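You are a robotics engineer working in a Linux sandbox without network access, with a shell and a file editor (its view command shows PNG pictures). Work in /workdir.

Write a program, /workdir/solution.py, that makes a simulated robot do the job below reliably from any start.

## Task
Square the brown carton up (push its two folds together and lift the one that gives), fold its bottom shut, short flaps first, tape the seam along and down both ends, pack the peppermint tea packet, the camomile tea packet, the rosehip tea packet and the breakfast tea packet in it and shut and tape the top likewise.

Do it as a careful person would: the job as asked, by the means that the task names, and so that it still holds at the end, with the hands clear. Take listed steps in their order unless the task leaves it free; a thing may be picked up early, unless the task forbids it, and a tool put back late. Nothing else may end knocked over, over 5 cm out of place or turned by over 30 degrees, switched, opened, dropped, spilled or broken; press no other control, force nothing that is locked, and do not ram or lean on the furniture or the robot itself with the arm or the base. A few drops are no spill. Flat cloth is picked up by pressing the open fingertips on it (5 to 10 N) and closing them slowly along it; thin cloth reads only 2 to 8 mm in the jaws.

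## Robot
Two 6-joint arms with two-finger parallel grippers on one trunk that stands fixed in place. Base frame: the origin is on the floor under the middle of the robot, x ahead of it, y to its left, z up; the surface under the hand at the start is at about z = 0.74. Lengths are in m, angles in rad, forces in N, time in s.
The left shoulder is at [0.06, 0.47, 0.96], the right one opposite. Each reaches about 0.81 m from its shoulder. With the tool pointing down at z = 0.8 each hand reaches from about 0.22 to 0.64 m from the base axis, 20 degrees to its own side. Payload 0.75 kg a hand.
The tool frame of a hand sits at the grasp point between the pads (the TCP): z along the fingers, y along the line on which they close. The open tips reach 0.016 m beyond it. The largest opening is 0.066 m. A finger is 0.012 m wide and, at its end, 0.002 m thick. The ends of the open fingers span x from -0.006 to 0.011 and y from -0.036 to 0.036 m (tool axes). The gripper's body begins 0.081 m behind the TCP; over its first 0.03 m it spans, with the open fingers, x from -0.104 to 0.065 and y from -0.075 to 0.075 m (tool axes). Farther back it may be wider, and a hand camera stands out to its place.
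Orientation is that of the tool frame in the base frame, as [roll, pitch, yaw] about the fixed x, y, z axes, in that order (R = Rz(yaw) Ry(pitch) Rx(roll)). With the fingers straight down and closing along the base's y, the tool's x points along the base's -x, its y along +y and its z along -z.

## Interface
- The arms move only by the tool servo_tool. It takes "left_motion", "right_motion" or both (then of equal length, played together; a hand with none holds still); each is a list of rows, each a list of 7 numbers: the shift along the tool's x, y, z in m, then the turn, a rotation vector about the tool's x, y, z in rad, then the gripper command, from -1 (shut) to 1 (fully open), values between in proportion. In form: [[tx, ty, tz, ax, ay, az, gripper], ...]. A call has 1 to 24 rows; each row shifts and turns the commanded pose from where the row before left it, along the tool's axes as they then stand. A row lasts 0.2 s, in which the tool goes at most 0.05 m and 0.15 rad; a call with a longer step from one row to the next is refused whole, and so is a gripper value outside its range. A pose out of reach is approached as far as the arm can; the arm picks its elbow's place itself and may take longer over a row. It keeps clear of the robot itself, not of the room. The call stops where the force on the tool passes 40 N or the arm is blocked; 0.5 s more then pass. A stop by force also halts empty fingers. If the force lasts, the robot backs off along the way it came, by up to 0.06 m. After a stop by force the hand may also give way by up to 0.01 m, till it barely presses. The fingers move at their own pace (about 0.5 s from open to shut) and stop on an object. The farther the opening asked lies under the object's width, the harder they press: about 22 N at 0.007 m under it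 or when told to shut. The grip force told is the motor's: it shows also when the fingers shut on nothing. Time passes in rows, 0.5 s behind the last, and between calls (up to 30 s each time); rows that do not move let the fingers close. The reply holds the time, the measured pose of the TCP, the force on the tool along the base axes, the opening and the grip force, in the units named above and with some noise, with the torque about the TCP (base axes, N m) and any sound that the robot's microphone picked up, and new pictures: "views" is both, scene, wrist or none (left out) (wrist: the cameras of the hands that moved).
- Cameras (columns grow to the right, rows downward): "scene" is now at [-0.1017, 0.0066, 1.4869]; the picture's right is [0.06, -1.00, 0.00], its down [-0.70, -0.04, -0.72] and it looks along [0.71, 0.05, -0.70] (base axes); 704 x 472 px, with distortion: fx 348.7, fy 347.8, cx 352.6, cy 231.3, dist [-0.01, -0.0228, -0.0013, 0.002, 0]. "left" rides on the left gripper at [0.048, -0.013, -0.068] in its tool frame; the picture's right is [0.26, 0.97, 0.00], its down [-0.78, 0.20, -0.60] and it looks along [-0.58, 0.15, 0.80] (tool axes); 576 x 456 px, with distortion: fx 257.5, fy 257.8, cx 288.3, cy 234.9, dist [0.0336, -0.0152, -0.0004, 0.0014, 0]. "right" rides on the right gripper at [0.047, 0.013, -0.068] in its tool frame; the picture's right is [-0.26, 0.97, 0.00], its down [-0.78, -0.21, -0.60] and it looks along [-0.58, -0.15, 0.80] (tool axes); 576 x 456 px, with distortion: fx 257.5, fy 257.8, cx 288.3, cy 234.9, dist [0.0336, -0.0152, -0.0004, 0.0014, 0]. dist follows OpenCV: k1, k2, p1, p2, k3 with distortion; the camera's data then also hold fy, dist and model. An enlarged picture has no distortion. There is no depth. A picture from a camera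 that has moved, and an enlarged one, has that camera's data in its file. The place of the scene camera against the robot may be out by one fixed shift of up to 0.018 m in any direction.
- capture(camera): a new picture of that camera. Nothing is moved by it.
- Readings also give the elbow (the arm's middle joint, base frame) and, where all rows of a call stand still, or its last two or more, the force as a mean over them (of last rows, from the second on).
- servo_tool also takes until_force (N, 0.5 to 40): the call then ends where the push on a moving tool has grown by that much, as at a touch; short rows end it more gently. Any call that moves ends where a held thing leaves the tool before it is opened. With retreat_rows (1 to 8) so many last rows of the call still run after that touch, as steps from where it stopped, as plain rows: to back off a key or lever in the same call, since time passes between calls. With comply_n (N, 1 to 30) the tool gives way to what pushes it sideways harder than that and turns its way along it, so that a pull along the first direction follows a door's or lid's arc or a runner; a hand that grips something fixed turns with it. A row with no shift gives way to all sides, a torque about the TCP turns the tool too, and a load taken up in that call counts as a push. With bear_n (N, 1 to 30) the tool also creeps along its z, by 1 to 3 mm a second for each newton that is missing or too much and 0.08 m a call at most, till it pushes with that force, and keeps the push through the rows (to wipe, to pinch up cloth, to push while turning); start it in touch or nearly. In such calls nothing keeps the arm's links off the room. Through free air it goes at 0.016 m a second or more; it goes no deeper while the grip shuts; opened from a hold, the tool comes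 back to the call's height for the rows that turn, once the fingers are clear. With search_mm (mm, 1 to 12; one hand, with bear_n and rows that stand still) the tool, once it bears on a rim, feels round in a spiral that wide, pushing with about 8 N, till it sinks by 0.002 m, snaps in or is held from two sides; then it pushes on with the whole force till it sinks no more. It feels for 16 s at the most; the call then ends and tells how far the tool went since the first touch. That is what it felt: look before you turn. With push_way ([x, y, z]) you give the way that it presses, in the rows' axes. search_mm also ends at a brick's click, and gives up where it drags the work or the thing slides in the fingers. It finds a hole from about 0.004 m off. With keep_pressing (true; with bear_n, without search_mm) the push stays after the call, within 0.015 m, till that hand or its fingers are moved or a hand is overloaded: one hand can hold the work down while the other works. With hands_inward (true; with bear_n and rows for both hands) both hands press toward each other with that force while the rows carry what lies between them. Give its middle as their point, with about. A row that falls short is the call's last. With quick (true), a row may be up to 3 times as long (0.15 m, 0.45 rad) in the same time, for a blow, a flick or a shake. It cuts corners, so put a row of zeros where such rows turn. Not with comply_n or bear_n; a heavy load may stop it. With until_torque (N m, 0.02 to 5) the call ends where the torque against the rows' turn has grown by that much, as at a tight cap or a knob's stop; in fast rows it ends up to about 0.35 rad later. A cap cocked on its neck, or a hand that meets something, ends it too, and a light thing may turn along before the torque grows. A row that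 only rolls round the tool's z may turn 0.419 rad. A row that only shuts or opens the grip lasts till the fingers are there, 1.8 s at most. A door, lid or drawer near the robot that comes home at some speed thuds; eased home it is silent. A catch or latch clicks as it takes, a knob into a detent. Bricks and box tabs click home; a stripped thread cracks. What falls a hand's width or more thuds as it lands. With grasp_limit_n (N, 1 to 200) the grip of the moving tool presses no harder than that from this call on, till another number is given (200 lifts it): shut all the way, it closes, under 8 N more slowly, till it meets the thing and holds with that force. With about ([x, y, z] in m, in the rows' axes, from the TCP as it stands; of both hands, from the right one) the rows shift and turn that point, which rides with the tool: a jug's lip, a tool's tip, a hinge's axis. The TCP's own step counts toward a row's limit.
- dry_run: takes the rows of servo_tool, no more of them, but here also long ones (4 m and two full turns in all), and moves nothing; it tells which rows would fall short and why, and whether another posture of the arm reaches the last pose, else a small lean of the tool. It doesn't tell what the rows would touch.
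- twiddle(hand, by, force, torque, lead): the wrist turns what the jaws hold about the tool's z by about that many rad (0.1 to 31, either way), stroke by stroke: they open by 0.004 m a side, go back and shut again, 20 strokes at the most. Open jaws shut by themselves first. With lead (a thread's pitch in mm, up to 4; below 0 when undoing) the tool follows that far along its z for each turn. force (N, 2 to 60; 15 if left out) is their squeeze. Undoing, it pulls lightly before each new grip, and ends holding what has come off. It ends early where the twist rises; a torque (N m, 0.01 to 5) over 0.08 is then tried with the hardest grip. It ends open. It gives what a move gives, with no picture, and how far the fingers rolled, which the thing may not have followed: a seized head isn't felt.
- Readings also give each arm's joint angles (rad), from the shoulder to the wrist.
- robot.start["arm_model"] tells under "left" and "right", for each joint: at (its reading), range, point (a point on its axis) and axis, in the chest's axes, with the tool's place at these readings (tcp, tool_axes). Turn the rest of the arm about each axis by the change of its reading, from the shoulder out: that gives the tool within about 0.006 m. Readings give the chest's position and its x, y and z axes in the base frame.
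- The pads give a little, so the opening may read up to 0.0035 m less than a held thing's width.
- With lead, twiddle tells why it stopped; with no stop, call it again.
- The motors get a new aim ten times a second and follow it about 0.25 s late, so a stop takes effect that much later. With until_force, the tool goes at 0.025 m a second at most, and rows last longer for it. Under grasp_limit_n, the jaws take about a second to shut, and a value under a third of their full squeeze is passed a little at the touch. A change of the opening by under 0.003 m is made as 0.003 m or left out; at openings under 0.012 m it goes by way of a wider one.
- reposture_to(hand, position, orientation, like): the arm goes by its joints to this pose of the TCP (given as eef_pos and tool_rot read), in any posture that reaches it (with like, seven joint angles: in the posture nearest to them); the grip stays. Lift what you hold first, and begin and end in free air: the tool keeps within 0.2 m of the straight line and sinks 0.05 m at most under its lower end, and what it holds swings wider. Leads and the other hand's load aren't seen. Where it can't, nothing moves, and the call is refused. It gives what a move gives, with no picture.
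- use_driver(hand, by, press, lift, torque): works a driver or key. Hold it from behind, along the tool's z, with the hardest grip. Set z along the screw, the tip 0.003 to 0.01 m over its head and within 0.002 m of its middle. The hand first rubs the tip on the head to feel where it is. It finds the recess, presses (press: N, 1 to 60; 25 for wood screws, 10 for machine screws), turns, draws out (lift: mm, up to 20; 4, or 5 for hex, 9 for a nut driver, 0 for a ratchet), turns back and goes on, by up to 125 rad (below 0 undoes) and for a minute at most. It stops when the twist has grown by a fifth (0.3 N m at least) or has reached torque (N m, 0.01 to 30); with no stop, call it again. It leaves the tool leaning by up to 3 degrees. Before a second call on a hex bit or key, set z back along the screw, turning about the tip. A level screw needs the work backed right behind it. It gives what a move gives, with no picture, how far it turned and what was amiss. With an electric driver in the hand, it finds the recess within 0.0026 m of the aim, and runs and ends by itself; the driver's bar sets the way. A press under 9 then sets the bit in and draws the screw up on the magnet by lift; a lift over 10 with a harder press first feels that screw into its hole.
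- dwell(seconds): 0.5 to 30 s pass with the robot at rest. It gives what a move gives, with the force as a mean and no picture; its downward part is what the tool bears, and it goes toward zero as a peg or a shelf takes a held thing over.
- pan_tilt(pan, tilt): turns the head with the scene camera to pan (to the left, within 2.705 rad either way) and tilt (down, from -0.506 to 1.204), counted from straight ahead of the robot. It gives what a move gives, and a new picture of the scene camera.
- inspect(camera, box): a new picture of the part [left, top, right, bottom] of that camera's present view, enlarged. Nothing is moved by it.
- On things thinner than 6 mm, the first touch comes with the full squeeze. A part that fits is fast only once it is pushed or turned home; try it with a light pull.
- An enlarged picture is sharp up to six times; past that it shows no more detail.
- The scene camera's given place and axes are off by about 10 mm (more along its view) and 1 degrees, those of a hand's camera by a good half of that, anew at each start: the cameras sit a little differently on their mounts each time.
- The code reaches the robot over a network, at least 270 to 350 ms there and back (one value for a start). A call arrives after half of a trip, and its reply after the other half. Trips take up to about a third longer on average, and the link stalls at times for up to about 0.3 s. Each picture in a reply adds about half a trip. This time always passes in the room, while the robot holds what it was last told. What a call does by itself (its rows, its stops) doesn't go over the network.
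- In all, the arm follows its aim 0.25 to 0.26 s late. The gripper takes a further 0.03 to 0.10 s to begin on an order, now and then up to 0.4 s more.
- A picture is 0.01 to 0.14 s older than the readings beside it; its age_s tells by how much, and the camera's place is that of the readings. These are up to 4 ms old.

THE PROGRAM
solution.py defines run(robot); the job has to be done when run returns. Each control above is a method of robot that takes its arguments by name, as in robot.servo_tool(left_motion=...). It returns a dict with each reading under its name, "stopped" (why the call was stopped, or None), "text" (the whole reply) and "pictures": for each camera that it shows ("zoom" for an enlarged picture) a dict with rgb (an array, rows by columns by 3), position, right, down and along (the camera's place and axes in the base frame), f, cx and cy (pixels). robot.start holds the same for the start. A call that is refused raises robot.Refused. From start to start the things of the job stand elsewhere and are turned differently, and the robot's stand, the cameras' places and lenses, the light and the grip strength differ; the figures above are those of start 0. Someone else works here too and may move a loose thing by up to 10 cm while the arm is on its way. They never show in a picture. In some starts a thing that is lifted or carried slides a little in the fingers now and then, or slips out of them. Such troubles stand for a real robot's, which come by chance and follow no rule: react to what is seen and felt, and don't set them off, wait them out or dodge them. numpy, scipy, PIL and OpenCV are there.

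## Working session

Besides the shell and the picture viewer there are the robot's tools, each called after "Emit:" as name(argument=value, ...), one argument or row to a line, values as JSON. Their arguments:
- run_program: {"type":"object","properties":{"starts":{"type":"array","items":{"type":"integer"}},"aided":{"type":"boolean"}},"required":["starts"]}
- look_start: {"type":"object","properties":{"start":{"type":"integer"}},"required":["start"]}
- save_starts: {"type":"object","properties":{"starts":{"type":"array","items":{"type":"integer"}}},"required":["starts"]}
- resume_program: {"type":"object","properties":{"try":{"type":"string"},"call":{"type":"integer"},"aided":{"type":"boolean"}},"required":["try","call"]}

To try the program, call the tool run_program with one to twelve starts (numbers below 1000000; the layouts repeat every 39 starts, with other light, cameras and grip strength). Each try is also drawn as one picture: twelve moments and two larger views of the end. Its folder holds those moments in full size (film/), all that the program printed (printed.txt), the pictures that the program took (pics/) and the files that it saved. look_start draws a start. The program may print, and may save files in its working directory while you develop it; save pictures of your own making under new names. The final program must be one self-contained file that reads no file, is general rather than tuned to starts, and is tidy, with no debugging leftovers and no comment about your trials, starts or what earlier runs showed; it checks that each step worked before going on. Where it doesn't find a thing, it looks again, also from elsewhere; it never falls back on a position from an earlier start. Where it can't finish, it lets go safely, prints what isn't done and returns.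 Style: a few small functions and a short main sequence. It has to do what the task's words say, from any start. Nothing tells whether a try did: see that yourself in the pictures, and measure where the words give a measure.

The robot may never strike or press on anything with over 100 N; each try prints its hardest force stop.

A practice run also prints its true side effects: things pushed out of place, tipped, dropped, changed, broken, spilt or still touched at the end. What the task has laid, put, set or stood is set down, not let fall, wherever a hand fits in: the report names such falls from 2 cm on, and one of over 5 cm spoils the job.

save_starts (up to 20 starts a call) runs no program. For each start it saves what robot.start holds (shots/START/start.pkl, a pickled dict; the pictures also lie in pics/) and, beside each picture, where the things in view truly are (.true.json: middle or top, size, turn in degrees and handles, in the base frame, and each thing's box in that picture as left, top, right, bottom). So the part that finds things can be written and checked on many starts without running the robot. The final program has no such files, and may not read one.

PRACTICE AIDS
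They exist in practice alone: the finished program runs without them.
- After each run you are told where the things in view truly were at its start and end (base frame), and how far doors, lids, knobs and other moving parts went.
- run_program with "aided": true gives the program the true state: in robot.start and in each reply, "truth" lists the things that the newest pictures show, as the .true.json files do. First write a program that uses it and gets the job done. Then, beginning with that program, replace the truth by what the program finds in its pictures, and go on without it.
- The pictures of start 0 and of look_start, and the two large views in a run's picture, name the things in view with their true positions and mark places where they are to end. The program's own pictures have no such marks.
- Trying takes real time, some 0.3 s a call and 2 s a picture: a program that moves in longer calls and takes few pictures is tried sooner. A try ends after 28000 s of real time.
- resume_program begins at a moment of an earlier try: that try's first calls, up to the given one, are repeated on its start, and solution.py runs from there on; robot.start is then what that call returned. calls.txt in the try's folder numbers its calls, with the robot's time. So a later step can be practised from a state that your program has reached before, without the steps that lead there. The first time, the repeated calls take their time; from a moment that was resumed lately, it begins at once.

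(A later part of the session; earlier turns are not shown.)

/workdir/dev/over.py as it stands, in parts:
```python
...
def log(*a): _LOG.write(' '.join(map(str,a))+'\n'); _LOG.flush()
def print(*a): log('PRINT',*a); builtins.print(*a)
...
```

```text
truly, parts that move: brown carton left bottom flap turns from 90 (shut) to 0 (open) degrees: 0 at the start, 0 to 101.6 on the way, 89.9 at the end; brown carton front bottom flap turns from 90 (shut) to 0 (open) degrees: 0 at the start, -1.5 to 90.6 on the way, 90.2 at the end; brown carton left wall turns from 90 (shut) to 0 (open) degrees: 2 at the start, 2 to 135 on the way, 87.5 at the end; brown carton back bottom flap turns from 90 (shut) to 0 (open) degrees: 0 at the start, -1.5 to 90.3 on the way, 90.1 at the end; brown carton back wall turns from 90 (shut) to 0 (open) degrees: 178 at the start, 45 to 178 on the way, 92.5 at the end; brown carton left top flap turns from 90 (shut) to 0 (open) degrees: 0 at the start, 0 to 0 on the way, 0 at the end; brown carton front top flap turns from 90 (shut) to 0 (open) degrees: 0 at the start, -0.4 to 2.2 on the way, 0.2 at the end; brown carton back top flap turns from 90 (shut) to 0 (open) degrees: 0 at the start, 0 to 1.8 on the way, 1.4 at the end
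Traceback (most recent call last):
  File "solution.py", line 1564, in run
    try: _run(robot)
         ~~~~^^^^^^^
  File "solution.py", line 1442, in run
    persist(rig, rig.arms, step, rig, bench, *arguments)
    ~~~~~~~^^^^^^^^^^^^^^^^^^^^^^^^^^^^^^^^^^^^^^^^^^^^^
  File "solution.py", line 1550, in persist
    pickle.dump(dict(k=D['k'],arms=[x.__dict__ for x in rig.arms],bench={**{k:v for k,v in bench.__dict__.items() if k!='rig'},'seen':{k:tuple(v) for k,v in bench.seen.items()}}),open(f"st{D['n']}.pkl",'wb'))
    ~~~~~~~~~~~^^^^^^^^^^^^^^^^^^^^^^^^^^^^^^^^^^^^^^^^^^^^^^^^^^^^^^^^^^^^^^^^^^^^^^^^^^^^^^^^^^^^^^^^^^^^^^^^^^^^^^^^^^^^^^^^^^^^^^^^^^^^^^^^^^^^^^^^^^^^^^^^^^^^^^^^^^^^^^^^^^^^^^^^^^^^^^^^^^^^^^^^^^^^^^^^^
_pickle.PicklingError: Can't pickle <class '<run_path>.Goal'>: import of module '<run_path>' failed

start 15: the program ran to its end; ended at 996 s after 478 calls; force stops 0; side effects: none; picture: runs/071_start15/film.png
truly, at the start (base frame, m): brown carton middle [0.345, -0.204, 0.742], turned -91.0 degrees; peppermint tea packet middle [0.286, 0.254, 0.759], turned -119.0 degrees; brown carton inside top [0.303, -0.203, 0.818], turned -91.0 degrees; camomile tea packet middle [0.251, 0.095, 0.759], turned -64.0 degrees; rosehip tea packet middle [0.376, 0.044, 0.759], turned 96.0 degrees; breakfast tea packet middle [0.397, 0.17, 0.759], turned 123.0 degrees; brown carton left wall middle [0.346, -0.169, 0.748], turned to 2.0 degrees (shut 90.0, open 0.0); brown carton left top flap middle [0.429, -0.17, 0.748], turned to 0.0 degrees (shut 90.0, open 0.0); brown carton front top flap middle [0.432, -0.206, 0.742], turned to 0.0 degrees (shut 90.0, open 0.0); brown carton left bottom flap middle [0.264, -0.167, 0.748],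 turned to 0.0 degrees (shut 90.0, open 0.0); brown carton front bottom flap middle [0.259, -0.202, 0.742], turned to 0.0 degrees (shut 90.0, open 0.0); brown carton back wall middle [0.342, -0.354, 0.751], turned to 178.0 degrees (shut 90.0, open 0.0); brown carton back top flap middle [0.428, -0.355, 0.751], turned to 0.0 degrees (shut 90.0, open 0.0); brown carton back bottom flap middle [0.256, -0.352, 0.751], turned to 0.0 degrees (shut 90.0, open 0.0); leaflet middle [0.643, -0.142, 0.873], turned -82.0 degrees; red tape gun middle [0.393, -0.548, 0.769], turned 1.0 degrees
truly, at the end (base frame, m): brown carton middle [0.447, 0.033, 0.864], turned 121.0 degrees; peppermint tea packet middle [0.286, 0.254, 0.759], turned -119.0 degrees; camomile tea packet middle [0.452, 0.315, 0.759], turned 90.0 degrees; rosehip tea packet middle [0.468, 0.195, 0.759], turned 91.0 degrees; breakfast tea packet middle [0.376, 0.296, 0.759], turned -89.0 degrees; red tape gun middle [0.421, -0.509, 0.769], turned 25.0 degrees
truly, parts that move: brown carton left wall turns from 90 (shut) to 0 (open) degrees: 2 at the start, 2 to 135 on the way, 88.9 at the end; brown carton left top flap turns from 90 (shut) to 0 (open) degrees: 0 at the start, 0 to 0 on the way, 0 at the end; brown carton front top flap turns from 90 (shut) to 0 (open) degrees: 0 at the start, -6.8 to 7.3 on the way, 1.7 at the end; brown carton left bottom flap turns from 90 (shut) to 0 (open) degrees: 0 at the start, 0 to 100.1 on the way, 87.9 at the end; brown carton front bottom flap turns from 90 (shut) to 0 (open) degrees: 0 at the start, -1.5 to 90.3 on the way, 52.4 at the end; brown carton back wall turns from 90 (shut) to 0 (open) degrees: 178 at the start, 45 to 178 on the way, 91.1 at the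 end; brown carton back top flap turns from 90 (shut) to 0 (open) degrees: 0 at the start, -4 to 9.6 on the way, -0.6 at the end; brown carton back bottom flap turns from 90 (shut) to 0 (open) degrees: 0 at the start, -1.5 to 90.3 on the way, 52.1 at the end
seal: the left hand is not where it was sent
seal: the right hand is not where it was sent
begin strip: the work is out of an arm's reach
begin strip: the work is out of an arm's reach
begin strip: the work is out of an arm's reach
begin strip: the work is out of an arm's reach
seal: the work is out of an arm's reach
begin strip: the work is out of an arm's reach
begin strip: the work is out of an arm's reach
begin strip: the work is out of an arm's reach
begin strip: the work is out of an arm's reach
seal: the work is out of an arm's reach
Not done: shut and tape the bottom; pack the tea; shut and tape the top; put the tape gun back (the work is out of an arm's reach).

start 34: the program crashed; ended at 542 s after 217 calls; force stops 0; side effects: none; picture: runs/071_start34/film.png
truly, at the start (base frame, m): peppermint tea packet middle [0.255, 0.175, 0.759], turned -82.0 degrees; brown carton inside top [0.276, -0.041, 0.818], turned -83.0 degrees; camomile tea packet middle [0.419, 0.206, 0.759], turned 53.0 degrees; rosehip tea packet middle [0.333, 0.199, 0.759], turned 87.0 degrees; breakfast tea packet middle [0.537, 0.318, 0.759], turned -158.0 degrees; brown carton left wall middle [0.314, -0.001, 0.748], turned to 2.0 degrees (shut 90.0, open 0.0); brown carton left bottom flap middle [0.232, -0.011, 0.748], turned to 0.0 degrees (shut 90.0, open 0.0); brown carton front bottom flap middle [0.232, -0.046, 0.742], turned to 0.0 degrees (shut 90.0, open 0.0); brown carton left top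 flap middle [0.395, 0.009, 0.748], turned to 0.0 degrees (shut 90.0, open 0.0); brown carton front top flap middle [0.404, -0.025, 0.742], turned to 0.0 degrees (shut 90.0, open 0.0); brown carton back wall middle [0.337, -0.184, 0.751], turned to 178.0 degrees (shut 90.0, open 0.0); brown carton back bottom flap middle [0.251, -0.195, 0.751], turned to 0.0 degrees (shut 90.0, open 0.0); brown carton back top flap middle [0.422, -0.174, 0.751], turned to 0.0 degrees (shut 90.0, open 0.0)
truly, at the end (base frame, m): brown carton middle [0.434, -0.063, 0.864], turned 143.0 degrees; peppermint tea packet middle [0.417, 0.457, 0.759], turned -90.0 degrees; brown carton inside top [0.387, -0.125, 0.906], turned 143.0 degrees; camomile tea packet middle [0.266, 0.32, 0.759], turned -90.0 degrees; rosehip tea packet middle [0.342, 0.385, 0.759], turned 90.0 degrees; breakfast tea packet middle [0.537, 0.318, 0.759], turned -158.0 degrees; brown carton back wall middle [0.336, -0.182, 0.864], turned to 92.6 degrees (shut 90.0, open 0.0); brown carton back bottom flap middle [0.359, -0.151, 0.912], turned to 90.0 degrees (shut 90.0, open 0.0); red tape gun middle [0.552, -0.442, 0.769], turned 12.0 degrees; brown carton left bottom flap middle [0.445, -0.166, 0.908], turned to 89.7 degrees (shut 90.0, open 0.0); brown carton left wall middle [0.474, -0.19, 0.864], turned to 87.4 degrees (shut 90.0, open 0.0)
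truly, parts that move: brown carton left wall turns from 90 (shut) to 0 (open) degrees: 2 at the start, 2 to 135 on the way, 87.4 at the end; brown carton left bottom flap turns from 90 (shut) to 0 (open) degrees: 0 at the start, 0 to 100.8 on the way, 89.7 at the end; brown carton front bottom flap turns from 90 (shut) to 0 (open) degrees: 0 at the start, -1.5 to 90.4 on the way, 89.7 at the end; brown carton left top flap turns from 90 (shut) to 0 (open) degrees: 0 at the start, 0 to 0 on the way, 0 at the end; brown carton front top flap turns from 90 (shut) to 0 (open) degrees: 0 at the start, -1 to 1.7 on the way, -0.3 at the end; brown carton back wall turns from 90 (shut) to 0 (open) degrees: 178 at the start, 45 to 178 on the way, 92.6 at the end; brown carton back bottom flap turns from 90 (shut) to 0 (open) degrees: 0 at the start, -1.5 to 90.3 on the way, 90 at the end; brown carton back top flap turns from 90 (shut) to 0 (open) degrees: 0 at the start, 0 to 2.4 on the way, 1.3 at the end
Traceback (most recent call last):
  File "solution.py", line 1564, in run
    try: _run(robot)
         ~~~~^^^^^^^
  File "solution.py", line 1442, in run
    persist(rig, rig.arms, step, rig, bench, *arguments)
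    ~~~~~~~^^^^^^^^^^^^^^^^^^^^^^^^^^^^^^^^^^^^^^^^^^^^^
  File "solution.py", line 1550, in persist
    pickle.dump(dict(k=D['k'],arms=[x.__dict__ for x in rig.arms],bench={**{k:v for k,v in bench.__dict__.items() if k!='rig'},'seen':{k:tuple(v) for k,v in bench.seen.items()}}),open(f"st{D['n']}.pkl",'wb'))
    ~~~~~~~~~~~^^^^^^^^^^^^^^^^^^^^^^^^^^^^^^^^^^^^^^^^^^^^^^^^^^^^^^^^^^^^^^^^^^^^^^^^^^^^^^^^^^^^^^^^^^^^^^^^^^^^^^^^^^^^^^^^^^^^^^^^^^^^^^^^^^^^^^^^^^^^^^^^^^^^^^^^^^^^^^^^^^^^^^^^^^^^^^^^^^^^^^^^^^^^^^^^^
_pickle.PicklingError: Can't pickle <class '<run_path>.Goal'>: import of module '<run_path>' failed

start 24: the program crashed; ended at 1241 s after 511 calls; force stops 0; side effects: none; picture: runs/071_start24/film.png
truly, at the start (base frame, m): brown carton middle [0.375, -0.105, 0.742], turned -81.0 degrees; peppermint tea packet middle [0.321, 0.065, 0.759], turned 10.0 degrees; brown carton inside top [0.334, -0.111, 0.818], turned -81.0 degrees; camomile tea packet middle [0.247, 0.194, 0.759], turned -108.0 degrees; rosehip tea packet middle [0.345, 0.249, 0.759], turned 168.0 degrees; breakfast tea packet middle [0.481, 0.099, 0.759], turned 175.0 degrees; brown carton left wall middle [0.37, -0.07, 0.748], turned to 2.0 degrees (shut 90.0, open 0.0); brown carton left bottom flap middle [0.289, -0.083, 0.748], turned to 0.0 degrees (shut 90.0, open 0.0); brown carton front bottom flap middle [0.29, -0.118, 0.742], turned to 0.0 degrees (shut 90.0, open 0.0); brown carton left top flap middle [0.452, -0.058, 0.748], turned to 0.0 degrees (shut 90.0, open 0.0); brown carton front top flap middle [0.461, -0.092, 0.742], turned to 0.0 degrees (shut 90.0, open 0.0); brown carton back wall middle [0.398, -0.253, 0.751], turned to 178.0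 degrees (shut 90.0, open 0.0); brown carton back bottom flap middle [0.313, -0.266, 0.751], turned to 0.0 degrees (shut 90.0, open 0.0); brown carton back top flap middle [0.483, -0.24, 0.751], turned to 0.0 degrees (shut 90.0, open 0.0); leaflet middle [0.68, -0.132, 0.873], turned -79.0 degrees
truly, at the end (base frame, m): brown carton middle [0.416, -0.046, 0.79], turned -30.0 degrees; peppermint tea packet middle [0.442, -0.175, 0.766], turned -122.0 degrees; camomile tea packet middle [0.297, -0.089, 0.766], turned 63.0 degrees; rosehip tea packet middle [0.344, -0.116, 0.766], turned 62.0 degrees; breakfast tea packet middle [0.391, -0.14, 0.765], turned 61.0 degrees; red tape gun middle [0.544, -0.645, 0.769], turned 12.0 degrees
truly, parts that move: brown carton left wall turns from 90 (shut) to 0 (open) degrees: 2 at the start, 2 to 135 on the way, 87.4 at the end; brown carton left bottom flap turns from 90 (shut) to 0 (open) degrees: 0 at the start, 0 to 101.5 on the way, 89.7 at the end; brown carton front bottom flap turns from 90 (shut) to 0 (open) degrees: 0 at the start, -1.5 to 90.6 on the way, 90 at the end; brown carton left top flap turns from 90 (shut) to 0 (open) degrees: 0 at the start, 0 to 90.8 on the way, 89.6 at the end; brown carton front top flap turns from 90 (shut) to 0 (open) degrees: 0 at the start, -1.1 to 90.3 on the way, 87.3 at the end; brown carton back wall turns from 90 (shut) to 0 (open) degrees: 178 at the start, 45 to 178 on the way, 92.6 at the end; brown carton back bottom flap turns from 90 (shut) to 0 (open) degrees: 0 at the start, -1.5 to 90.3 on the way, 90 at the end; brown carton back top flap turns from 90 (shut) to 0 (open) degrees: 0 at the start, -0.1 to 90.3 on the way, 88.1 at the end
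seal: a move was stopped: stopped in row 12 (right hand): the held thing left the tool; the commanded pose is now the measured one
pack: the left hand is not where it was sent
begin strip: a move was stopped: stopped in row 5 (right hand): the held thing left the tool; the commanded pose is now the measured one
seal: the tape does not cover the seam and both ends
Traceback (most recent call last):
  File "solution.py", line 1564, in run
    try: _run(robot)
         ~~~~^^^^^^^
  File "solution.py", line 1442, in run
    persist(rig, rig.arms, step, rig, bench, *arguments)
    ~~~~~~~^^^^^^^^^^^^^^^^^^^^^^^^^^^^^^^^^^^^^^^^^^^^^
  File "solution.py", line 1550, in persist
    pickle.dump(dict(k=D['k'],arms=[x.__dict__ for x in rig.arms],bench={**{k:v for k,v in bench.__dict__.items() if k!='rig'},'seen':{k:tuple(v) for k,v in bench.seen.items()}}),open(f"st{D['n']}.pkl",'wb'))
    ~~~~~~~~~~~^^^^^^^^^^^^^^^^^^^^^^^^^^^^^^^^^^^^^^^^^^^^^^^^^^^^^^^^^^^^^^^^^^^^^^^^^^^^^^^^^^^^^^^^^^^^^^^^^^^^^^^^^^^^^^^^^^^^^^^^^^^^^^^^^^^^^^^^^^^^^^^^^^^^^^^^^^^^^^^^^^^^^^^^^^^^^^^^^^^^^^^^^^^^^^^^^
_pickle.PicklingError: Can't pickle <class '<run_path>.Goal'>: import of module '<run_path>' failed

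start 11: the program crashed; ended at 574 s after 230 calls; force stops 0; side effects: none; picture: runs/071_start11/film.png
truly, at the start (base frame, m): brown carton middle [0.412, 0.011, 0.742], turned -108.0 degrees; peppermint tea packet middle [0.383, 0.338, 0.759], turned 164.0 degrees; brown carton inside top [0.372, 0.024, 0.818], turned -108.0 degrees; camomile tea packet middle [0.378, 0.232, 0.759], turned 153.0 degrees; rosehip tea packet middle [0.248, 0.301, 0.759], turned 78.0 degrees; breakfast tea packet middle [0.536, 0.201, 0.759], turned 42.0 degrees; brown carton front bottom flap middle [0.33, 0.038, 0.742], turned to 0.0 degrees (shut 90.0, open 0.0); brown carton left bottom flap middle [0.345, 0.07, 0.748], turned to 0.0 degrees (shut 90.0, open 0.0); brown carton back bottom flap middle [0.283, -0.104, 0.751], turned to 0.0 degrees (shut 90.0, open 0.0); brown carton left wall middle [0.423, 0.045, 0.748], turned to 2.0 degrees (shut 90.0, open 0.0); brown carton back wall middle [0.366, -0.131, 0.751], turned to 178.0 degrees (shut 90.0, open 0.0); brown carton left top flap middle [0.501, 0.019, 0.748], turned to 0.0 degrees (shut 90.0, open 0.0); brown carton front top flap middle [0.494, -0.016, 0.742], turned to 0.0 degrees (shut 90.0, open 0.0); brown carton back top flap middle [0.448, -0.158, 0.751], turned to 0.0 degrees (shut 90.0, open 0.0)
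truly, at the end (base frame, m): brown carton middle [0.43, -0.056, 0.864], turned 142.0 degrees; peppermint tea packet middle [0.349, 0.385, 0.759], turned 88.0 degrees; brown carton inside top [0.383, -0.117, 0.906], turned 142.0 degrees; camomile tea packet middle [0.504, 0.435, 0.759], turned -92.0 degrees; rosehip tea packet middle [0.426, 0.428, 0.759], turned -89.0 degrees; breakfast tea packet middle [0.475, 0.311, 0.759], turned -90.0 degrees; red tape gun middle [0.471, -0.415, 0.769], turned 12.0 degrees; brown carton back wall middle [0.331, -0.173, 0.864], turned to 92.6 degrees (shut 90.0, open 0.0); brown carton back bottom flap middle [0.354, -0.143, 0.912], turned to 90.1 degrees (shut 90.0, open 0.0); brown carton left bottom flap middle [0.44, -0.158, 0.908], turned to 89.7 degrees (shut 90.0, open 0.0)
truly, parts that move: brown carton front bottom flap turns from 90 (shut) to 0 (open) degrees: 0 at the start, -1.5 to 90.6 on the way, 90 at the end; brown carton left bottom flap turns from 90 (shut) to 0 (open) degrees: 0 at the start, 0 to 101.3 on the way, 89.7 at the end; brown carton back bottom flap turns from 90 (shut) to 0 (open) degrees: 0 at the start, -1.5 to 90.3 on the way, 90.1 at the end; brown carton left wall turns from 90 (shut) to 0 (open) degrees: 2 at the start, 2 to 135 on the way, 87.4 at the end; brown carton back wall turns from 90 (shut) to 0 (open) degrees: 178 at the start, 45 to 178 on the way, 92.6 at the end; brown carton left top flap turns from 90 (shut) to 0 (open) degrees: 0 at the start, 0 to 0 on the way, 0 at the end; brown carton front top flap turns from 90 (shut) to 0 (open) degrees: 0 at the start, -1 to 1.1 on the way, 0.1 at the end; brown carton back top flap turns from 90 (shut) to 0 (open) degrees: 0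 at the start, 0 to 1.9 on the way, 1.3 at the end
lay ready: the camomile tea has been moved
Traceback (most recent call last):
  File "solution.py", line 1564, in run
    try: _run(robot)
         ~~~~^^^^^^^
  File "solution.py", line 1442, in run
    persist(rig, rig.arms, step, rig, bench, *arguments)
    ~~~~~~~^^^^^^^^^^^^^^^^^^^^^^^^^^^^^^^^^^^^^^^^^^^^^
  File "solution.py", line 1550, in persist
    pickle.dump(dict(k=D['k'],arms=[x.__dict__ for x in rig.arms],bench={**{k:v for k,v in bench.__dict__.items() if k!='rig'},'seen':{k:tuple(v) for k,v in bench.seen.items()}}),open(f"st{D['n']}.pkl",'wb'))
    ~~~~~~~~~~~^^^^^^^^^^^^^^^^^^^^^^^^^^^^^^^^^^^^^^^^^^^^^^^^^^^^^^^^^^^^^^^^^^^^^^^^^^^^^^^^^^^^^^^^^^^^^^^^^^^^^^^^^^^^^^^^^^^^^^^^^^^^^^^^^^^^^^^^^^^^^^^^^^^^^^^^^^^^^^^^^^^^^^^^^^^^^^^^^^^^^^^^^^^^^^^^^
_pickle.PicklingError: Can't pickle <class '<run_path>.Goal'>: import of module '<run_path>' failed

start 9: the program crashed; ended at 679 s after 264 calls; force stops 0; side effects: none; picture: runs/071_start9/film.png
truly, at the start (base frame, m): brown carton middle [0.331, -0.183, 0.742], turned -82.0 degrees; peppermint tea packet middle [0.372, 0.074, 0.759], turned 65.0 degrees; brown carton inside top [0.29, -0.189, 0.818], turned -82.0 degrees; camomile tea packet middle [0.338, 0.189, 0.759], turned -72.0 degrees; rosehip tea packet middle [0.528, -0.035, 0.759], turned -100.0 degrees; breakfast tea packet middle [0.521, 0.087, 0.759], turned -16.0 degrees; brown carton left top flap middle [0.408, -0.136, 0.748], turned to 0.0 degrees (shut 90.0, open 0.0); brown carton left wall middle [0.326, -0.148, 0.748], turned to 2.0 degrees (shut 90.0, open 0.0); brown carton front top flap middle [0.417, -0.17, 0.742], turned to 0.0 degrees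 (shut 90.0, open 0.0); brown carton left bottom flap middle [0.245, -0.16, 0.748], turned to 0.0 degrees (shut 90.0, open 0.0); brown carton front bottom flap middle [0.246, -0.196, 0.742], turned to 0.0 degrees (shut 90.0, open 0.0); brown carton back top flap middle [0.439, -0.318, 0.751], turned to 0.0 degrees (shut 90.0, open 0.0); brown carton back wall middle [0.353, -0.331, 0.751], turned to 178.0 degrees (shut 90.0, open 0.0); brown carton back bottom flap middle [0.268, -0.344, 0.751], turned to 0.0 degrees (shut 90.0, open 0.0); leaflet middle [0.694, -0.126, 0.873], turned -87.0 degrees
truly, at the end (base frame, m): brown carton middle [0.424, -0.05, 0.864], turned 141.0 degrees; peppermint tea packet middle [0.265, 0.143, 0.759], turned -89.0 degrees; brown carton inside top [0.376, -0.11, 0.906], turned 141.0 degrees; camomile tea packet middle [0.338, 0.189, 0.759], turned -72.0 degrees; rosehip tea packet middle [0.34, 0.321, 0.759], turned 89.0 degrees; breakfast tea packet middle [0.266, 0.294, 0.759], turned 90.0 degrees; red tape gun middle [0.441, -0.607, 0.769], turned -10.0 degrees; brown carton back wall middle [0.323, -0.165, 0.864], turned to 92.5 degrees (shut 90.0, open 0.0); brown carton back bottom flap middle [0.347, -0.136, 0.912], turned to 90.0 degrees (shut 90.0, open 0.0)
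truly, parts that move: brown carton left top flap turns from 90 (shut) to 0 (open) degrees: 0 at the start, 0 to 0 on the way, 0 at the end; brown carton left wall turns from 90 (shut) to 0 (open) degrees: 2 at the start, 2 to 135 on the way, 87.5 at the end; brown carton front top flap turns from 90 (shut) to 0 (open) degrees: 0 at the start, -0.5 to 6.1 on the way, -0.4 at the end; brown carton left bottom flap turns from 90 (shut) to 0 (open) degrees: 0 at the start, 0 to 102.1 on the way, 89.7 at the end; brown carton front bottom flap turns from 90 (shut) to 0 (open) degrees: 0 at the start, -1.5 to 90.6 on the way, 89.9 at the end; brown carton back top flap turns from 90 (shut) to 0 (open) degrees: 0 at the start, -4.4 to 1.6 on the way, 1.2 at the end; brown carton back wall turns from 90 (shut) to 0 (open) degrees: 178 at the start, 45 to 178 on the way, 92.5 at the end; brown carton back bottom flap turns from 90 (shut) to 0 (open) degrees: 0 at the start, -1.5 to 90.3 on the way, 90 at the end
seal: the tape does not cover the seam and both ends
Traceback (most recent call last):
  File "solution.py", line 1564, in run
    try: _run(robot)
         ~~~~^^^^^^^
  File "solution.py", line 1442, in run
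    persist(rig, rig.arms, step, rig, bench, *arguments)
    ~~~~~~~^^^^^^^^^^^^^^^^^^^^^^^^^^^^^^^^^^^^^^^^^^^^^
  File "solution.py", line 1550, in persist
    pickle.dump(dict(k=D['k'],arms=[x.__dict__ for x in rig.arms],bench={**{k:v for k,v in bench.__dict__.items() if k!='rig'},'seen':{k:tuple(v) for k,v in bench.seen.items()}}),open(f"st{D['n']}.pkl",'wb'))
    ~~~~~~~~~~~^^^^^^^^^^^^^^^^^^^^^^^^^^^^^^^^^^^^^^^^^^^^^^^^^^^^^^^^^^^^^^^^^^^^^^^^^^^^^^^^^^^^^^^^^^^^^^^^^^^^^^^^^^^^^^^^^^^^^^^^^^^^^^^^^^^^^^^^^^^^^^^^^^^^^^^^^^^^^^^^^^^^^^^^^^^^^^^^^^^^^^^^^^^^^^^^^
_pickle.PicklingError: Can't pickle <class '<run_path>.Goal'>: import of module '<run_path>' failed

start 31: the program crashed; ended at 535 s after 204 calls; force stops 0; side effects: none; picture: runs/071_start31/film.png
truly, at the start (base frame, m): brown carton middle [0.371, -0.038, 0.742], turned -93.0 degrees; peppermint tea packet middle [0.328, 0.157, 0.759], turned 53.0 degrees; brown carton inside top [0.329, -0.036, 0.818], turned -93.0 degrees; camomile tea packet middle [0.316, 0.34, 0.759], turned 39.0 degrees; rosehip tea packet middle [0.438, 0.254, 0.759], turned -147.0 degrees; breakfast tea packet middle [0.572, 0.324, 0.759], turned 132.0 degrees; brown carton left wall middle [0.373, -0.003, 0.748], turned to 2.0 degrees (shut 90.0, open 0.0); brown carton left bottom flap middle [0.291, 0.001, 0.748], turned to 0.0 degrees (shut 90.0, open 0.0); brown carton front bottom flap middle [0.285, -0.033, 0.742], turned to 0.0 degrees (shut 90.0, open 0.0); brown carton left top flap middle [0.455, -0.008, 0.748], turned to 0.0 degrees (shut 90.0, open 0.0); brown carton front top flap middle [0.457, -0.043, 0.742], turned to 0.0 degrees (shut 90.0, open 0.0); brown carton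 back wall middle [0.363, -0.188, 0.751], turned to 178.0 degrees (shut 90.0, open 0.0); brown carton back bottom flap middle [0.277, -0.183, 0.751], turned to 0.0 degrees (shut 90.0, open 0.0); brown carton back top flap middle [0.449, -0.193, 0.751], turned to 0.0 degrees (shut 90.0, open 0.0); leaflet middle [0.745, 0.031, 0.873], turned -96.0 degrees
truly, at the end (base frame, m): brown carton middle [0.427, -0.062, 0.864], turned 142.0 degrees; peppermint tea packet middle [0.395, 0.421, 0.759], turned -90.0 degrees; brown carton inside top [0.38, -0.122, 0.906], turned 142.0 degrees; camomile tea packet middle [0.316, 0.34, 0.759], turned 39.0 degrees; rosehip tea packet middle [0.258, 0.212, 0.759], turned 89.0 degrees; breakfast tea packet middle [0.572, 0.324, 0.759], turned 132.0 degrees; brown carton back wall middle [0.327, -0.179, 0.864], turned to 92.6 degrees (shut 90.0, open 0.0); brown carton back bottom flap middle [0.35, -0.149, 0.912], turned to 90.1 degrees (shut 90.0, open 0.0); brown carton left bottom flap middle [0.436, -0.165, 0.908], turned to 89.9 degrees (shut 90.0, open 0.0)
truly, parts that move: brown carton left wall turns from 90 (shut) to 0 (open) degrees: 2 at the start, 2 to 135 on the way, 87.4 at the end; brown carton left bottom flap turns from 90 (shut) to 0 (open) degrees: 0 at the start, 0 to 101.8 on the way, 89.9 at the end; brown carton front bottom flap turns from 90 (shut) to 0 (open) degrees: 0 at the start, -1.5 to 90.6 on the way, 90.2 at the end; brown carton left top flap turns from 90 (shut) to 0 (open) degrees: 0 at the start, 0 to 0 on the way, 0 at the end; brown carton front top flap turns from 90 (shut) to 0 (open) degrees: 0 at the start, -0.9 to 1.8 on the way, 0.1 at the end; brown carton back wall turns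 from 90 (shut) to 0 (open) degrees: 178 at the start, 45 to 178 on the way, 92.6 at the end; brown carton back bottom flap turns from 90 (shut) to 0 (open) degrees: 0 at the start, -1.5 to 90.3 on the way, 90.1 at the end; brown carton back top flap turns from 90 (shut) to 0 (open) degrees: 0 at the start, -0.3 to 1.8 on the way, 1.4 at the end
Traceback (most recent call last):
  File "solution.py", line 1564, in run
    try: _run(robot)
         ~~~~^^^^^^^
  File "solution.py", line 1442, in run
    persist(rig, rig.arms, step, rig, bench, *arguments)
    ~~~~~~~^^^^^^^^^^^^^^^^^^^^^^^^^^^^^^^^^^^^^^^^^^^^^
  File "solution.py", line 1550, in persist
    pickle.dump(dict(k=D['k'],arms=[x.__dict__ for x in rig.arms],bench={**{k:v for k,v in bench.__dict__.items() if k!='rig'},'seen':{k:tuple(v) for k,v in bench.seen.items()}}),open(f"st{D['n']}.pkl",'wb'))
    ~~~~~~~~~~~^^^^^^^^^^^^^^^^^^^^^^^^^^^^^^^^^^^^^^^^^^^^^^^^^^^^^^^^^^^^^^^^^^^^^^^^^^^^^^^^^^^^^^^^^^^^^^^^^^^^^^^^^^^^^^^^^^^^^^^^^^^^^^^^^^^^^^^^^^^^^^^^^^^^^^^^^^^^^^^^^^^^^^^^^^^^^^^^^^^^^^^^^^^^^^^^^
_pickle.PicklingError: Can't pickle <class '<run_path>.Goal'>: import of module '<run_path>' failed
```

```bash
cd /workdir && sed -i "s/arms=\[x.__dict__ for x in rig.arms\]/arms=[dict(x.__dict__,ways_back=[]) for x in rig.arms]/" dev/over.py
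cat src/*.py > /tmp/v071.py; awk '/^=== 8/{f=1} f' runs/071_start15/log.txt | grep -v '>>' | sed -n '9,48p' | cut -c1-165
```

```text
[151] L1155 l:330,-84,975 e=16,2,46 w=0 F=-7,21,26 | box 423,-66,864,142.0,t90 bt6 bw93 fb36 ft-5 lb100 lw87 rb82 rw87
TROUBLE at [1554, 1424, 1155, 1492, 342, 26]
PRINT seal: the left hand is not where it was sent
[152] L1405 r:361,-154,896 e=0,-6,-2 w=66 F=-4,-6,5 | box 423,-67,864,142.0,t90 bt7 bw93 fb39 ft-5 lb100 lw87 rb82 rw87
[153] L1406 r:361,-149,1027 e=0,-1,-1 w=66 F=-0,-1,-3 | box 427,-56,867,141.0,t90 bw93 fb70 ft4 lb89 lw87 rb88 rw87
[154] L1405 l:315,-91,940 e=1,-6,12 w=0 F=1,-3,3 | box 427,-57,866,141.0,t90 bw93 fb70 ft4 lb89 lw87 rb88 rw87
[155] L1406 l:329,10,999 e=2,-1,-1 w=0 F=5,-5,-1 | box 418,-15,864,140.0,t90 bw92 fb34 ft2 lb88 lw88 rb82 rw88
[159] see carton  372,-76,-39 (88, 45, 88, 45)  box 418,-15,864,140.0,t90 
[160] TAPE seam True 40 53 62 66 225 356 79 54 56 56 51 23
[160] TAPE near False 6 6 7
[161] see carton  371,-76,-39 (88, 45, 88, 45)  box 418,-15,864,140.0,t90 
[163] L1155 l:297,-43,931 e=-7,-4,3 w=0 F=-3,2,6 | box 422,-11,864,140.0,t90 bw93 fb75 ft6 lb89 lw87 rb88 rw87
[165] L1156 l:324,-1,914 e=2,2,-1 w=0 F=1,0,12 | box 423,-13,864,139.0,t90 bw92 fb90 lb90 lw88 rb90 rw88
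[169] L1159 r:426,-84,941 e=10,6,27 w=0 F=1,-0,29 | box 412,-24,864,139.0,t90 bb79 bw92 fb90 ft-7 lb90 lw88 rb90 rw88
TROUBLE at [1554, 1424, 1159, 1492, 342, 26]
PRINT seal: the right hand is not where it was sent
[170] L1405 r:426,-84,941 e=10,6,27 w=0 F=-1,-3,20 | box 411,-24,863,139.0,t90 bb81 bw92 fb90 ft-7 lb90 lw88 rb90 rw88
[171] L1406 r:386,-181,986 e=1,-0,-2 w=0 F=4,2,-1 | box 414,-28,864,137.0,t90 bb42 bt10 bw91 fb90 ft-3 lb90 lw89 rb90 rw89
[172] L1405 l:319,-4,915 e=-2,-2,0 w=0 F=-2,2,4 | box 416,-26,864,137.0,t90 bb42 bt4 bw91 fb90 lb90 lw89 rb90 rw89
[173] L1406 l:339,93,987 e=2,0,-1 w=0 F=5,-3,-1 | box 419,-22,864,136.0,t90 bb41 bw91 fb52 lb88 lw89 rb87 rw89
[180] see carton  367,-79,-43 (88, 45, 88, 45)  box 419,-22,864,136.0,t90 
[181] TAPE seam True 43 54 34 41 91 98 98 93 48 50 41 17
[181] TAPE near False 4 5 4
[182] see carton  368,-79,-43 (88, 45, 88, 45)  box 419,-22,864,136.0,t90 
[184] L1155 l:305,-36,925 e=2,2,-4 w=0 F=-2,1,5 | box 419,-23,864,137.0,t90 bb41 bw91 fb81 lb89 lw89 rb89 rw89
[186] L1156 l:326,-1,914 e=2,1,-1 w=0 F=-1,2,13 | box 418,-25,864,137.0,t90 bb41 bt2 bw91 fb90 lb90 lw89 rb90 rw89
[190] L1159 r:416,-94,930 e=5,2,17 w=0 F=-8,-5,24 | box 422,-20,864,137.0,t90 bb75 bw91 fb90 ft5 lb90 lw89 rb90 rw89
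[191] L1161 l:301,-39,915 e=-1,-0,1 w=0 F=-1,2,15 | box 424,-18,863,137.0,t90 bb90 bw92 fb90 ft7 lb90 lw88 rb90 rw88
[192] L1162 r:377,-177,1001 e=0,-0,-1 w=0 F=4,4,-1 | box 423,-19,864,137.0,t90 bb90 bt-4 bw92 fb88 ft6 lb90 lw88 rb90 rw88
[196] L1277/1262 l:299,-41,914 e=-3,-2,-0 w=0 F=-1,0,13 | box 422,-20,864,137.0,t90 bb90 bt-3 bw92 fb88 ft5 lb90 lw88 rb90 rw88
[197] see carton  367,-80,-42 (88, 20, 88, 0)  box 422,-20,864,137.0,t90 bb90 bt-3 bw92 fb88 ft5 lb90 lw88 rb90 rw88
[198] see gun  390,-547,1  true 393,-548,1.0 
[201] L1277/1264/1229/1220/890 r:350,-564,775 e=-0,0,-0 w=43 F=1,1,3 | bb90 bt-3 bw92 fb88 ft5 lb90 lw88
[203] L1277/1264/1229/1220/890 r:349,-564,753 e=-1,1,0 w=43 F=1,-1,2 
[206] L1277/1264/1229/1220/892 r:348,-564,753 e=-2,1,-0 w=22 F=0,-0,7 
[209] L1277/1264/1229/1220 r:386,-576,833 e=-1,0,-0 w=43 F=-1,0,-3 | bb90 bt-3 bw92 fb88 ft4 lb90 lw88
[211] see gun  420,-544,19  true 424,-544,19.0 
[215] L1277/1264/1233/906/890 r:394,-570,773 e=1,0,1 w=43 F=-4,2,4 | bb90 bt-2 bw92 fb88 ft4 lb90 lw88
[217] L1277/1264/1233/906/890 r:394,-570,748 e=1,-0,1 w=43 F=-4,1,2 
[220] L1277/1264/1233/906/892 r:395,-571,748 e=3,-1,1 w=22 F=-2,0,4 
```

```bash
cd /workdir && cat > tools/nw.py <<'EOF'
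import sys,glob,re
for d in sorted(glob.glob(f'/workdir/runs/{sys.argv[1]}_*')):
    out=''
    for l in open(d+'/log.txt'):
        if l.startswith('==='): st=l.split()[1]
        if 'held gun' in l: out+=f"\n{d.split('start')[1]} {st} "+' '.join(l.split('held gun')[1].split('(')[0].split())[:20]
        if l.startswith('ROLLED (0.1245'): out+=' '+l.strip().split(') ',1)[1]
        if 'TAPE near' in l or ('TAPE' in l and 'False' in l and not out.endswith(('\n','.')) and out): out+=' '+' '.join(l.split()[2:])[:50]+'.'
    print(out.strip())
EOF
python3 tools/nw.py 071
```

```text
near False 3 3 0.
1 8 -2,-0,8 [-0. -7.4 -0 (-128,5,-20 t62 w22.1)R near True 69 65 55.
near False 5 1 2.
11 8 -6,0,12 [ -0. -10.2  (-128,7,-18 t62 w22.1)R near True 56 39 35.
near False 4 2 2.
12 8 -5,0,9 [-0. -6.5 -0. (-128,11,-19 t62 w21.8)R near True 78 76 73.
near False 8 0 1. near False 6 6 7. near False 4 5 4. near False 6 1 0.
near False 11 5 1.
17 8 -3,0,-5 [ 0. 2.8 -0. (-130,6,-18 t61 w22.0)R near True 69 62 61.
24 8 -3,-0,3 [-0. -0.2 -0 (-127,6,-17 t62 w22.1)R near True 49 41 36.
24 17 -5,0,3 [-0. -0.6 0.  (-122,-2,-17 t62 w21.9)R near True 57 52 48. near True 58 53 45.
24 17 -4,0,2 [0. 0.1 0. ] (-123,4,-20 t62 w22.1)R near True 58 55 46.
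near False 2 2 4.
26 8 -3,0,1 [ 0. -0.3 0.  (-128,-3,-20 t61 w22.2) (-127,-6,-20 t60 w23.0) (-127,-10,-20 t60 w23.5) near True 79 73 71.
near False 6 2 4.
3 8 3,0,4 [ 0. -1.1 0. ] (-128,-6,-18 t61 w22.3) (-128,-8,-19 t60 w22.9) (-128,-8,-18 t60 w23.1) near True 59 51 47.
near False 1 2 6.
31 8 -3,-0,5 [-0. -0.9 -0 (-129,4,-21 t61 w22.4) (-129,-3,-20 t60 w23.0) (-128,-5,-19 t60 w23.0) near True 67 59 58.
near False 8 1 2.
34 8 -5,0,5 [-0. -5.9 -0. (-130,13,-19 t61 w22.0) (-128,12,-17 t62 w22.4)R near True 75 76 75.
4 8 -6,0,-9 [-0. 3.9 0.  (-129,4,-21 t61 w22.3)R near True 58 52 47.
9 8 -4,0,7 [-0. -6.7 0.  (-128,-4,-20 t62 w22.0) (-129,-6,-20 t61 w22.3)R near False 43 37 13. near False 44 36 16.
9 8 -4,0,4 [-0. -1. -0.] (-127,2,-19 t62 w22.1)R near True 43 37 32.
```

```bash
cd /workdir && grep -E 'TAPE|ROLLED|PRINT|inside|^===' runs/071_start24/log.txt | awk '/^=== 8/{f=1} f' | cut -c1-170; echo; awk '/^=== 8/{f=1} f' runs/071_start15/log.txt | grep -v '>>' | sed -n '1,8p' | cut -c1-200; grep -h 'L1155 ' runs/071_*/log.txt | cut -c1-120 | head -14; sed -n '1155p;1159p' /tmp/v071.py
```

```text
=== 8 seal (0.908,) call 121 t=299.7
[123] TAPE seam False 20 30 33 37 6 50 173 139 24 58 37 30
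ROLLED (-0.13, 0.028, 0, 1) (128,4,28 t-0 w21.8)RR
ROLLED (-0.03, 0.012, 10, 0, 1.5, 7) (26,1,17 t10 w21.8)RR
ROLLED (0.145, -0.025, 60) (-145,6,-11 t62 w21.8)RRRR
ROLLED (0.1245, -0.025, 60, -2.6, -2, 1.0) (-127,6,-17 t62 w22.1)R
ROLLED (0, 0.07, 0) (-1,2,74 t-1 w21.9)R
PRINT seal: a move was stopped: stopped in row 12 (right hand): the held thing left the tool; the commanded pose is now the measured one
[183] TAPE seam True 29 22 16 12 16 21 28 33 40 42 45 48
[183] TAPE near True 49 41 36
[186] TAPE far True 28 44 41
=== 9 make_room () call 186 t=475.6
=== 10 turn_over () call 190 t=475.6
=== 11 pack ('peppermint tea',) call 207 t=527.8
[210] inside ['pep'] 0 
[211] inside ['pep', 'cam', 'ros', 'bre'] 0 
PRINT pack: the left hand is not where it was sent
[243] inside ['pep'] 0 
[244] inside ['pep', 'cam', 'ros', 'bre'] 0 
[266] inside ['pep'] 24 0,46 pep:22,-18,-71,t5
=== 12 pack ('camomile tea',) call 267 t=641.0
[270] inside ['cam'] 1 48,48
[271] inside ['pep', 'cam', 'ros', 'bre'] 25 -2,48
[293] inside ['cam'] 28 -62,60 pep:86,-19,-70,t0 cam:-39,-19,-70,t0
=== 13 pack ('rosehip tea',) call 294 t=697.0
[306] inside ['ros'] 0 
[307] inside ['pep', 'cam', 'ros', 'bre'] 48 -68,98
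[327] inside ['ros'] 25 -58,-10 pep:78,-21,-70,t0 cam:-90,-19,-70,t0 ros:-38,-19,-70,t8
=== 14 pack ('breakfast tea',) call 328 t=766.4
[331] inside ['bre'] 0 
[332] inside ['pep', 'cam', 'ros', 'bre'] 67 -100,98
[351] inside ['bre'] 23 -4,42 pep:80,-21,-70,t0 cam:-88,-19,-70,t0 ros:-36,-19,-70,t8 bre:19,-16,-71,t5
=== 15 bend_short_flap (0.836, 0) call 352 t=814.5
=== 16 bend_short_flap (0.836, 180) call 367 t=853.0
=== 17 seal (0.836,) call 375 t=879.1
[377] TAPE seam False 8 31 32 37 49 82 123 138 35 22 41 22
PRINT begin strip: a move was stopped: stopped in row 5 (right hand): the held thing left the tool; the commanded pose is now the measured one
ROLLED (-0.13, 0.028, 0, 1) (135,0,25 t0 w21.8)RRR
ROLLED (-0.03, 0.012, 10, 0, 1.5, 7) (31,-4,19 t10 w21.8)RRR
ROLLED (0.145, -0.025, 60) (-140,1,-12 t62 w21.8)RRRR
ROLLED (0.1245, -0.025, 60, -2.6, -2, 1.0) (-122,-2,-17 t62 w21.9)R
ROLLED (0, 0.07, 0) (-2,-4,73 t-1 w21.8)R
[455] TAPE seam True 41 29 23 15 14 18 24 29 36 40 43 49
[455] TAPE near True 57 52 48
[458] TAPE far False 24 19 30
PRINT seal: the tape does not cover the seam and both ends
[462] TAPE seam True 38 29 22 15 15 18 24 30 35 40 44 49
[462] TAPE near True 58 53 45
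[465] TAPE far False 22 19 34
ROLLED (-0.13, 0.028, 0, 1) (131,1,21 t-0 w21.8)RRR
ROLLED (-0.03, 0.012, 10, 0, 1.5, 7) (34,1,19 t10 w21.8)RRR
ROLLED (0.145, -0.025, 60) (-133,3,-13 t62 w21.8)RRRR
ROLLED (0.1245, -0.025, 60, -2.6, -2, 1.0) (-123,4,-20 t62 w22.1)R
ROLLED (0, 0.07, 0) (1,3,67 t0 w21.8)RR
[508] TAPE seam True 40 28 21 15 15 19 27 31 37 40 44 50
[508] TAPE near True 58 55 46
[511] TAPE far True 26 22 33

=== 8 seal (0.908,) call 140 t=343.3
[141] see carton  382,-120,-38 (40, 0, 40, 0)  box 427,-57,864,142.0,t90 bw93 lb37 lw87
[142] TAPE seam True 22 29 33 33 145 98 185 133 14 60 36 19
[142] TAPE near False 8 0 1
[143] see carton  382,-120,-38 (40, 0, 40, 0)  box 427,-57,864,142.0,t90 bw93 lb37 lw87
[147] L1153/1131 r:370,-155,903 e=1,-1,1 w=66 F=1,1,5 l:329,-80,906 e=-1,-1,-1 w=0 F=0,0,6 | box 427,-58,864,142.0,t90 bw93 lb96 lw87 rb96 rw87
[148] L1153/1133 r:361,-149,896 e=-0,-2,-2 w=66 F=0,-1,4 | box 427,-58,864,142.0,t90 bw92 lb100 lw88 rb97 rw88
[149] L1153/1134 l:246,-14,1039 e=-0,0,-4 w=0 F=1,-5,-2 | box 427,-58,864,142.0,t90 bw92 lb100 lw88 rb80 rw88
[137] L1155 l:302,-86,931 e=-4,-2,3 w=0 F=-3,4,5 | box 425,-62,864,141.0,t90 bw92 fb76 lb102 lw88 rb93 rw88
[175] L1155 l:310,-85,931 e=-3,-1,2 w=0 F=-4,6,5 | box 432,-60,864,141.0,t90 bw92 fb77 lb101 lw88 rb95 rw88
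[136] L1155 l:360,-87,931 e=-2,-0,2 w=0 F=-4,5,4 | box 481,-59,864,144.0,t90 bw93 fb77 lb100 lw87 rb92 rw87
[151] L1155 l:330,-84,975 e=16,2,46 w=0 F=-7,21,26 | box 423,-66,864,142.0,t90 bt6 bw93 fb36 ft-5 lb100 lw87 rb82 rw87
[163] L1155 l:297,-43,931 e=-7,-4,3 w=0 F=-3,2,6 | box 422,-11,864,140.0,t90 bw93 fb75 ft6 lb89 lw87 rb88 rw87
[184] L1155 l:305,-36,925 e=2,2,-4 w=0 F=-2,1,5 | box 419,-23,864,137.0,t90 bb41 bw91 fb81 lb89 lw89 rb89 rw89
[342] L1155 l:317,11,927 e=1,2,-2 w=0 F=1,0,4 | box 432,5,864,128.0,t90 bb52 bw91 fb80 lb89 lw89 rb89 rw89
[214] L1155 l:310,-86,931 e=-1,0,2 w=0 F=-4,6,6 | box 427,-65,864,142.0,t90 bw92 fb76 lb100 lw88 rb88 rw88
[132] L1155 l:304,-81,929 e=-3,-1,1 w=0 F=-4,6,5 | box 423,-55,864,142.0,t90 bw92 fb78 lb101 lw88 rb95 rw88
[387] L1155 l:306,-92,855 e=-2,1,-1 w=0 F=-4,8,6 | box 415,-51,790,-33.0,t90 bb90 bw93 ft78 lb90 lt90 lw87 rb90 rt98 rw8
[149] L1155 l:363,-86,930 e=-0,-0,1 w=0 F=-3,4,5 | box 478,-66,864,142.0,t90 bw93 fb77 lb98 lw87 rb93 rw87
[120] L1155 l:312,-77,929 e=-2,-1,0 w=0 F=-3,3,5 | box 431,-54,864,141.0,t90 bw92 fb79 lb101 lw88 rb93 rw88
[134] L1155 l:313,-84,929 e=-1,1,1 w=0 F=-3,7,5 | box 430,-65,864,141.0,t90 bw93 fb78 lb102 lw87 rb96 rw87
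[147] L1155 l:310,-83,930 e=-3,1,1 w=0 F=-4,5,5 | box 435,-65,864,141.0,t90 bw92 fb77 lb101 lw88 rb90 rw88
    rig.move(path, slice(-11), tolerance=0.012)
    rig.move(rig.approach({right: [folding(second, skew, way, LONG_FORCE, flaps[3], 89) + [on_edge(second, skew, way, 89, 11)]
```

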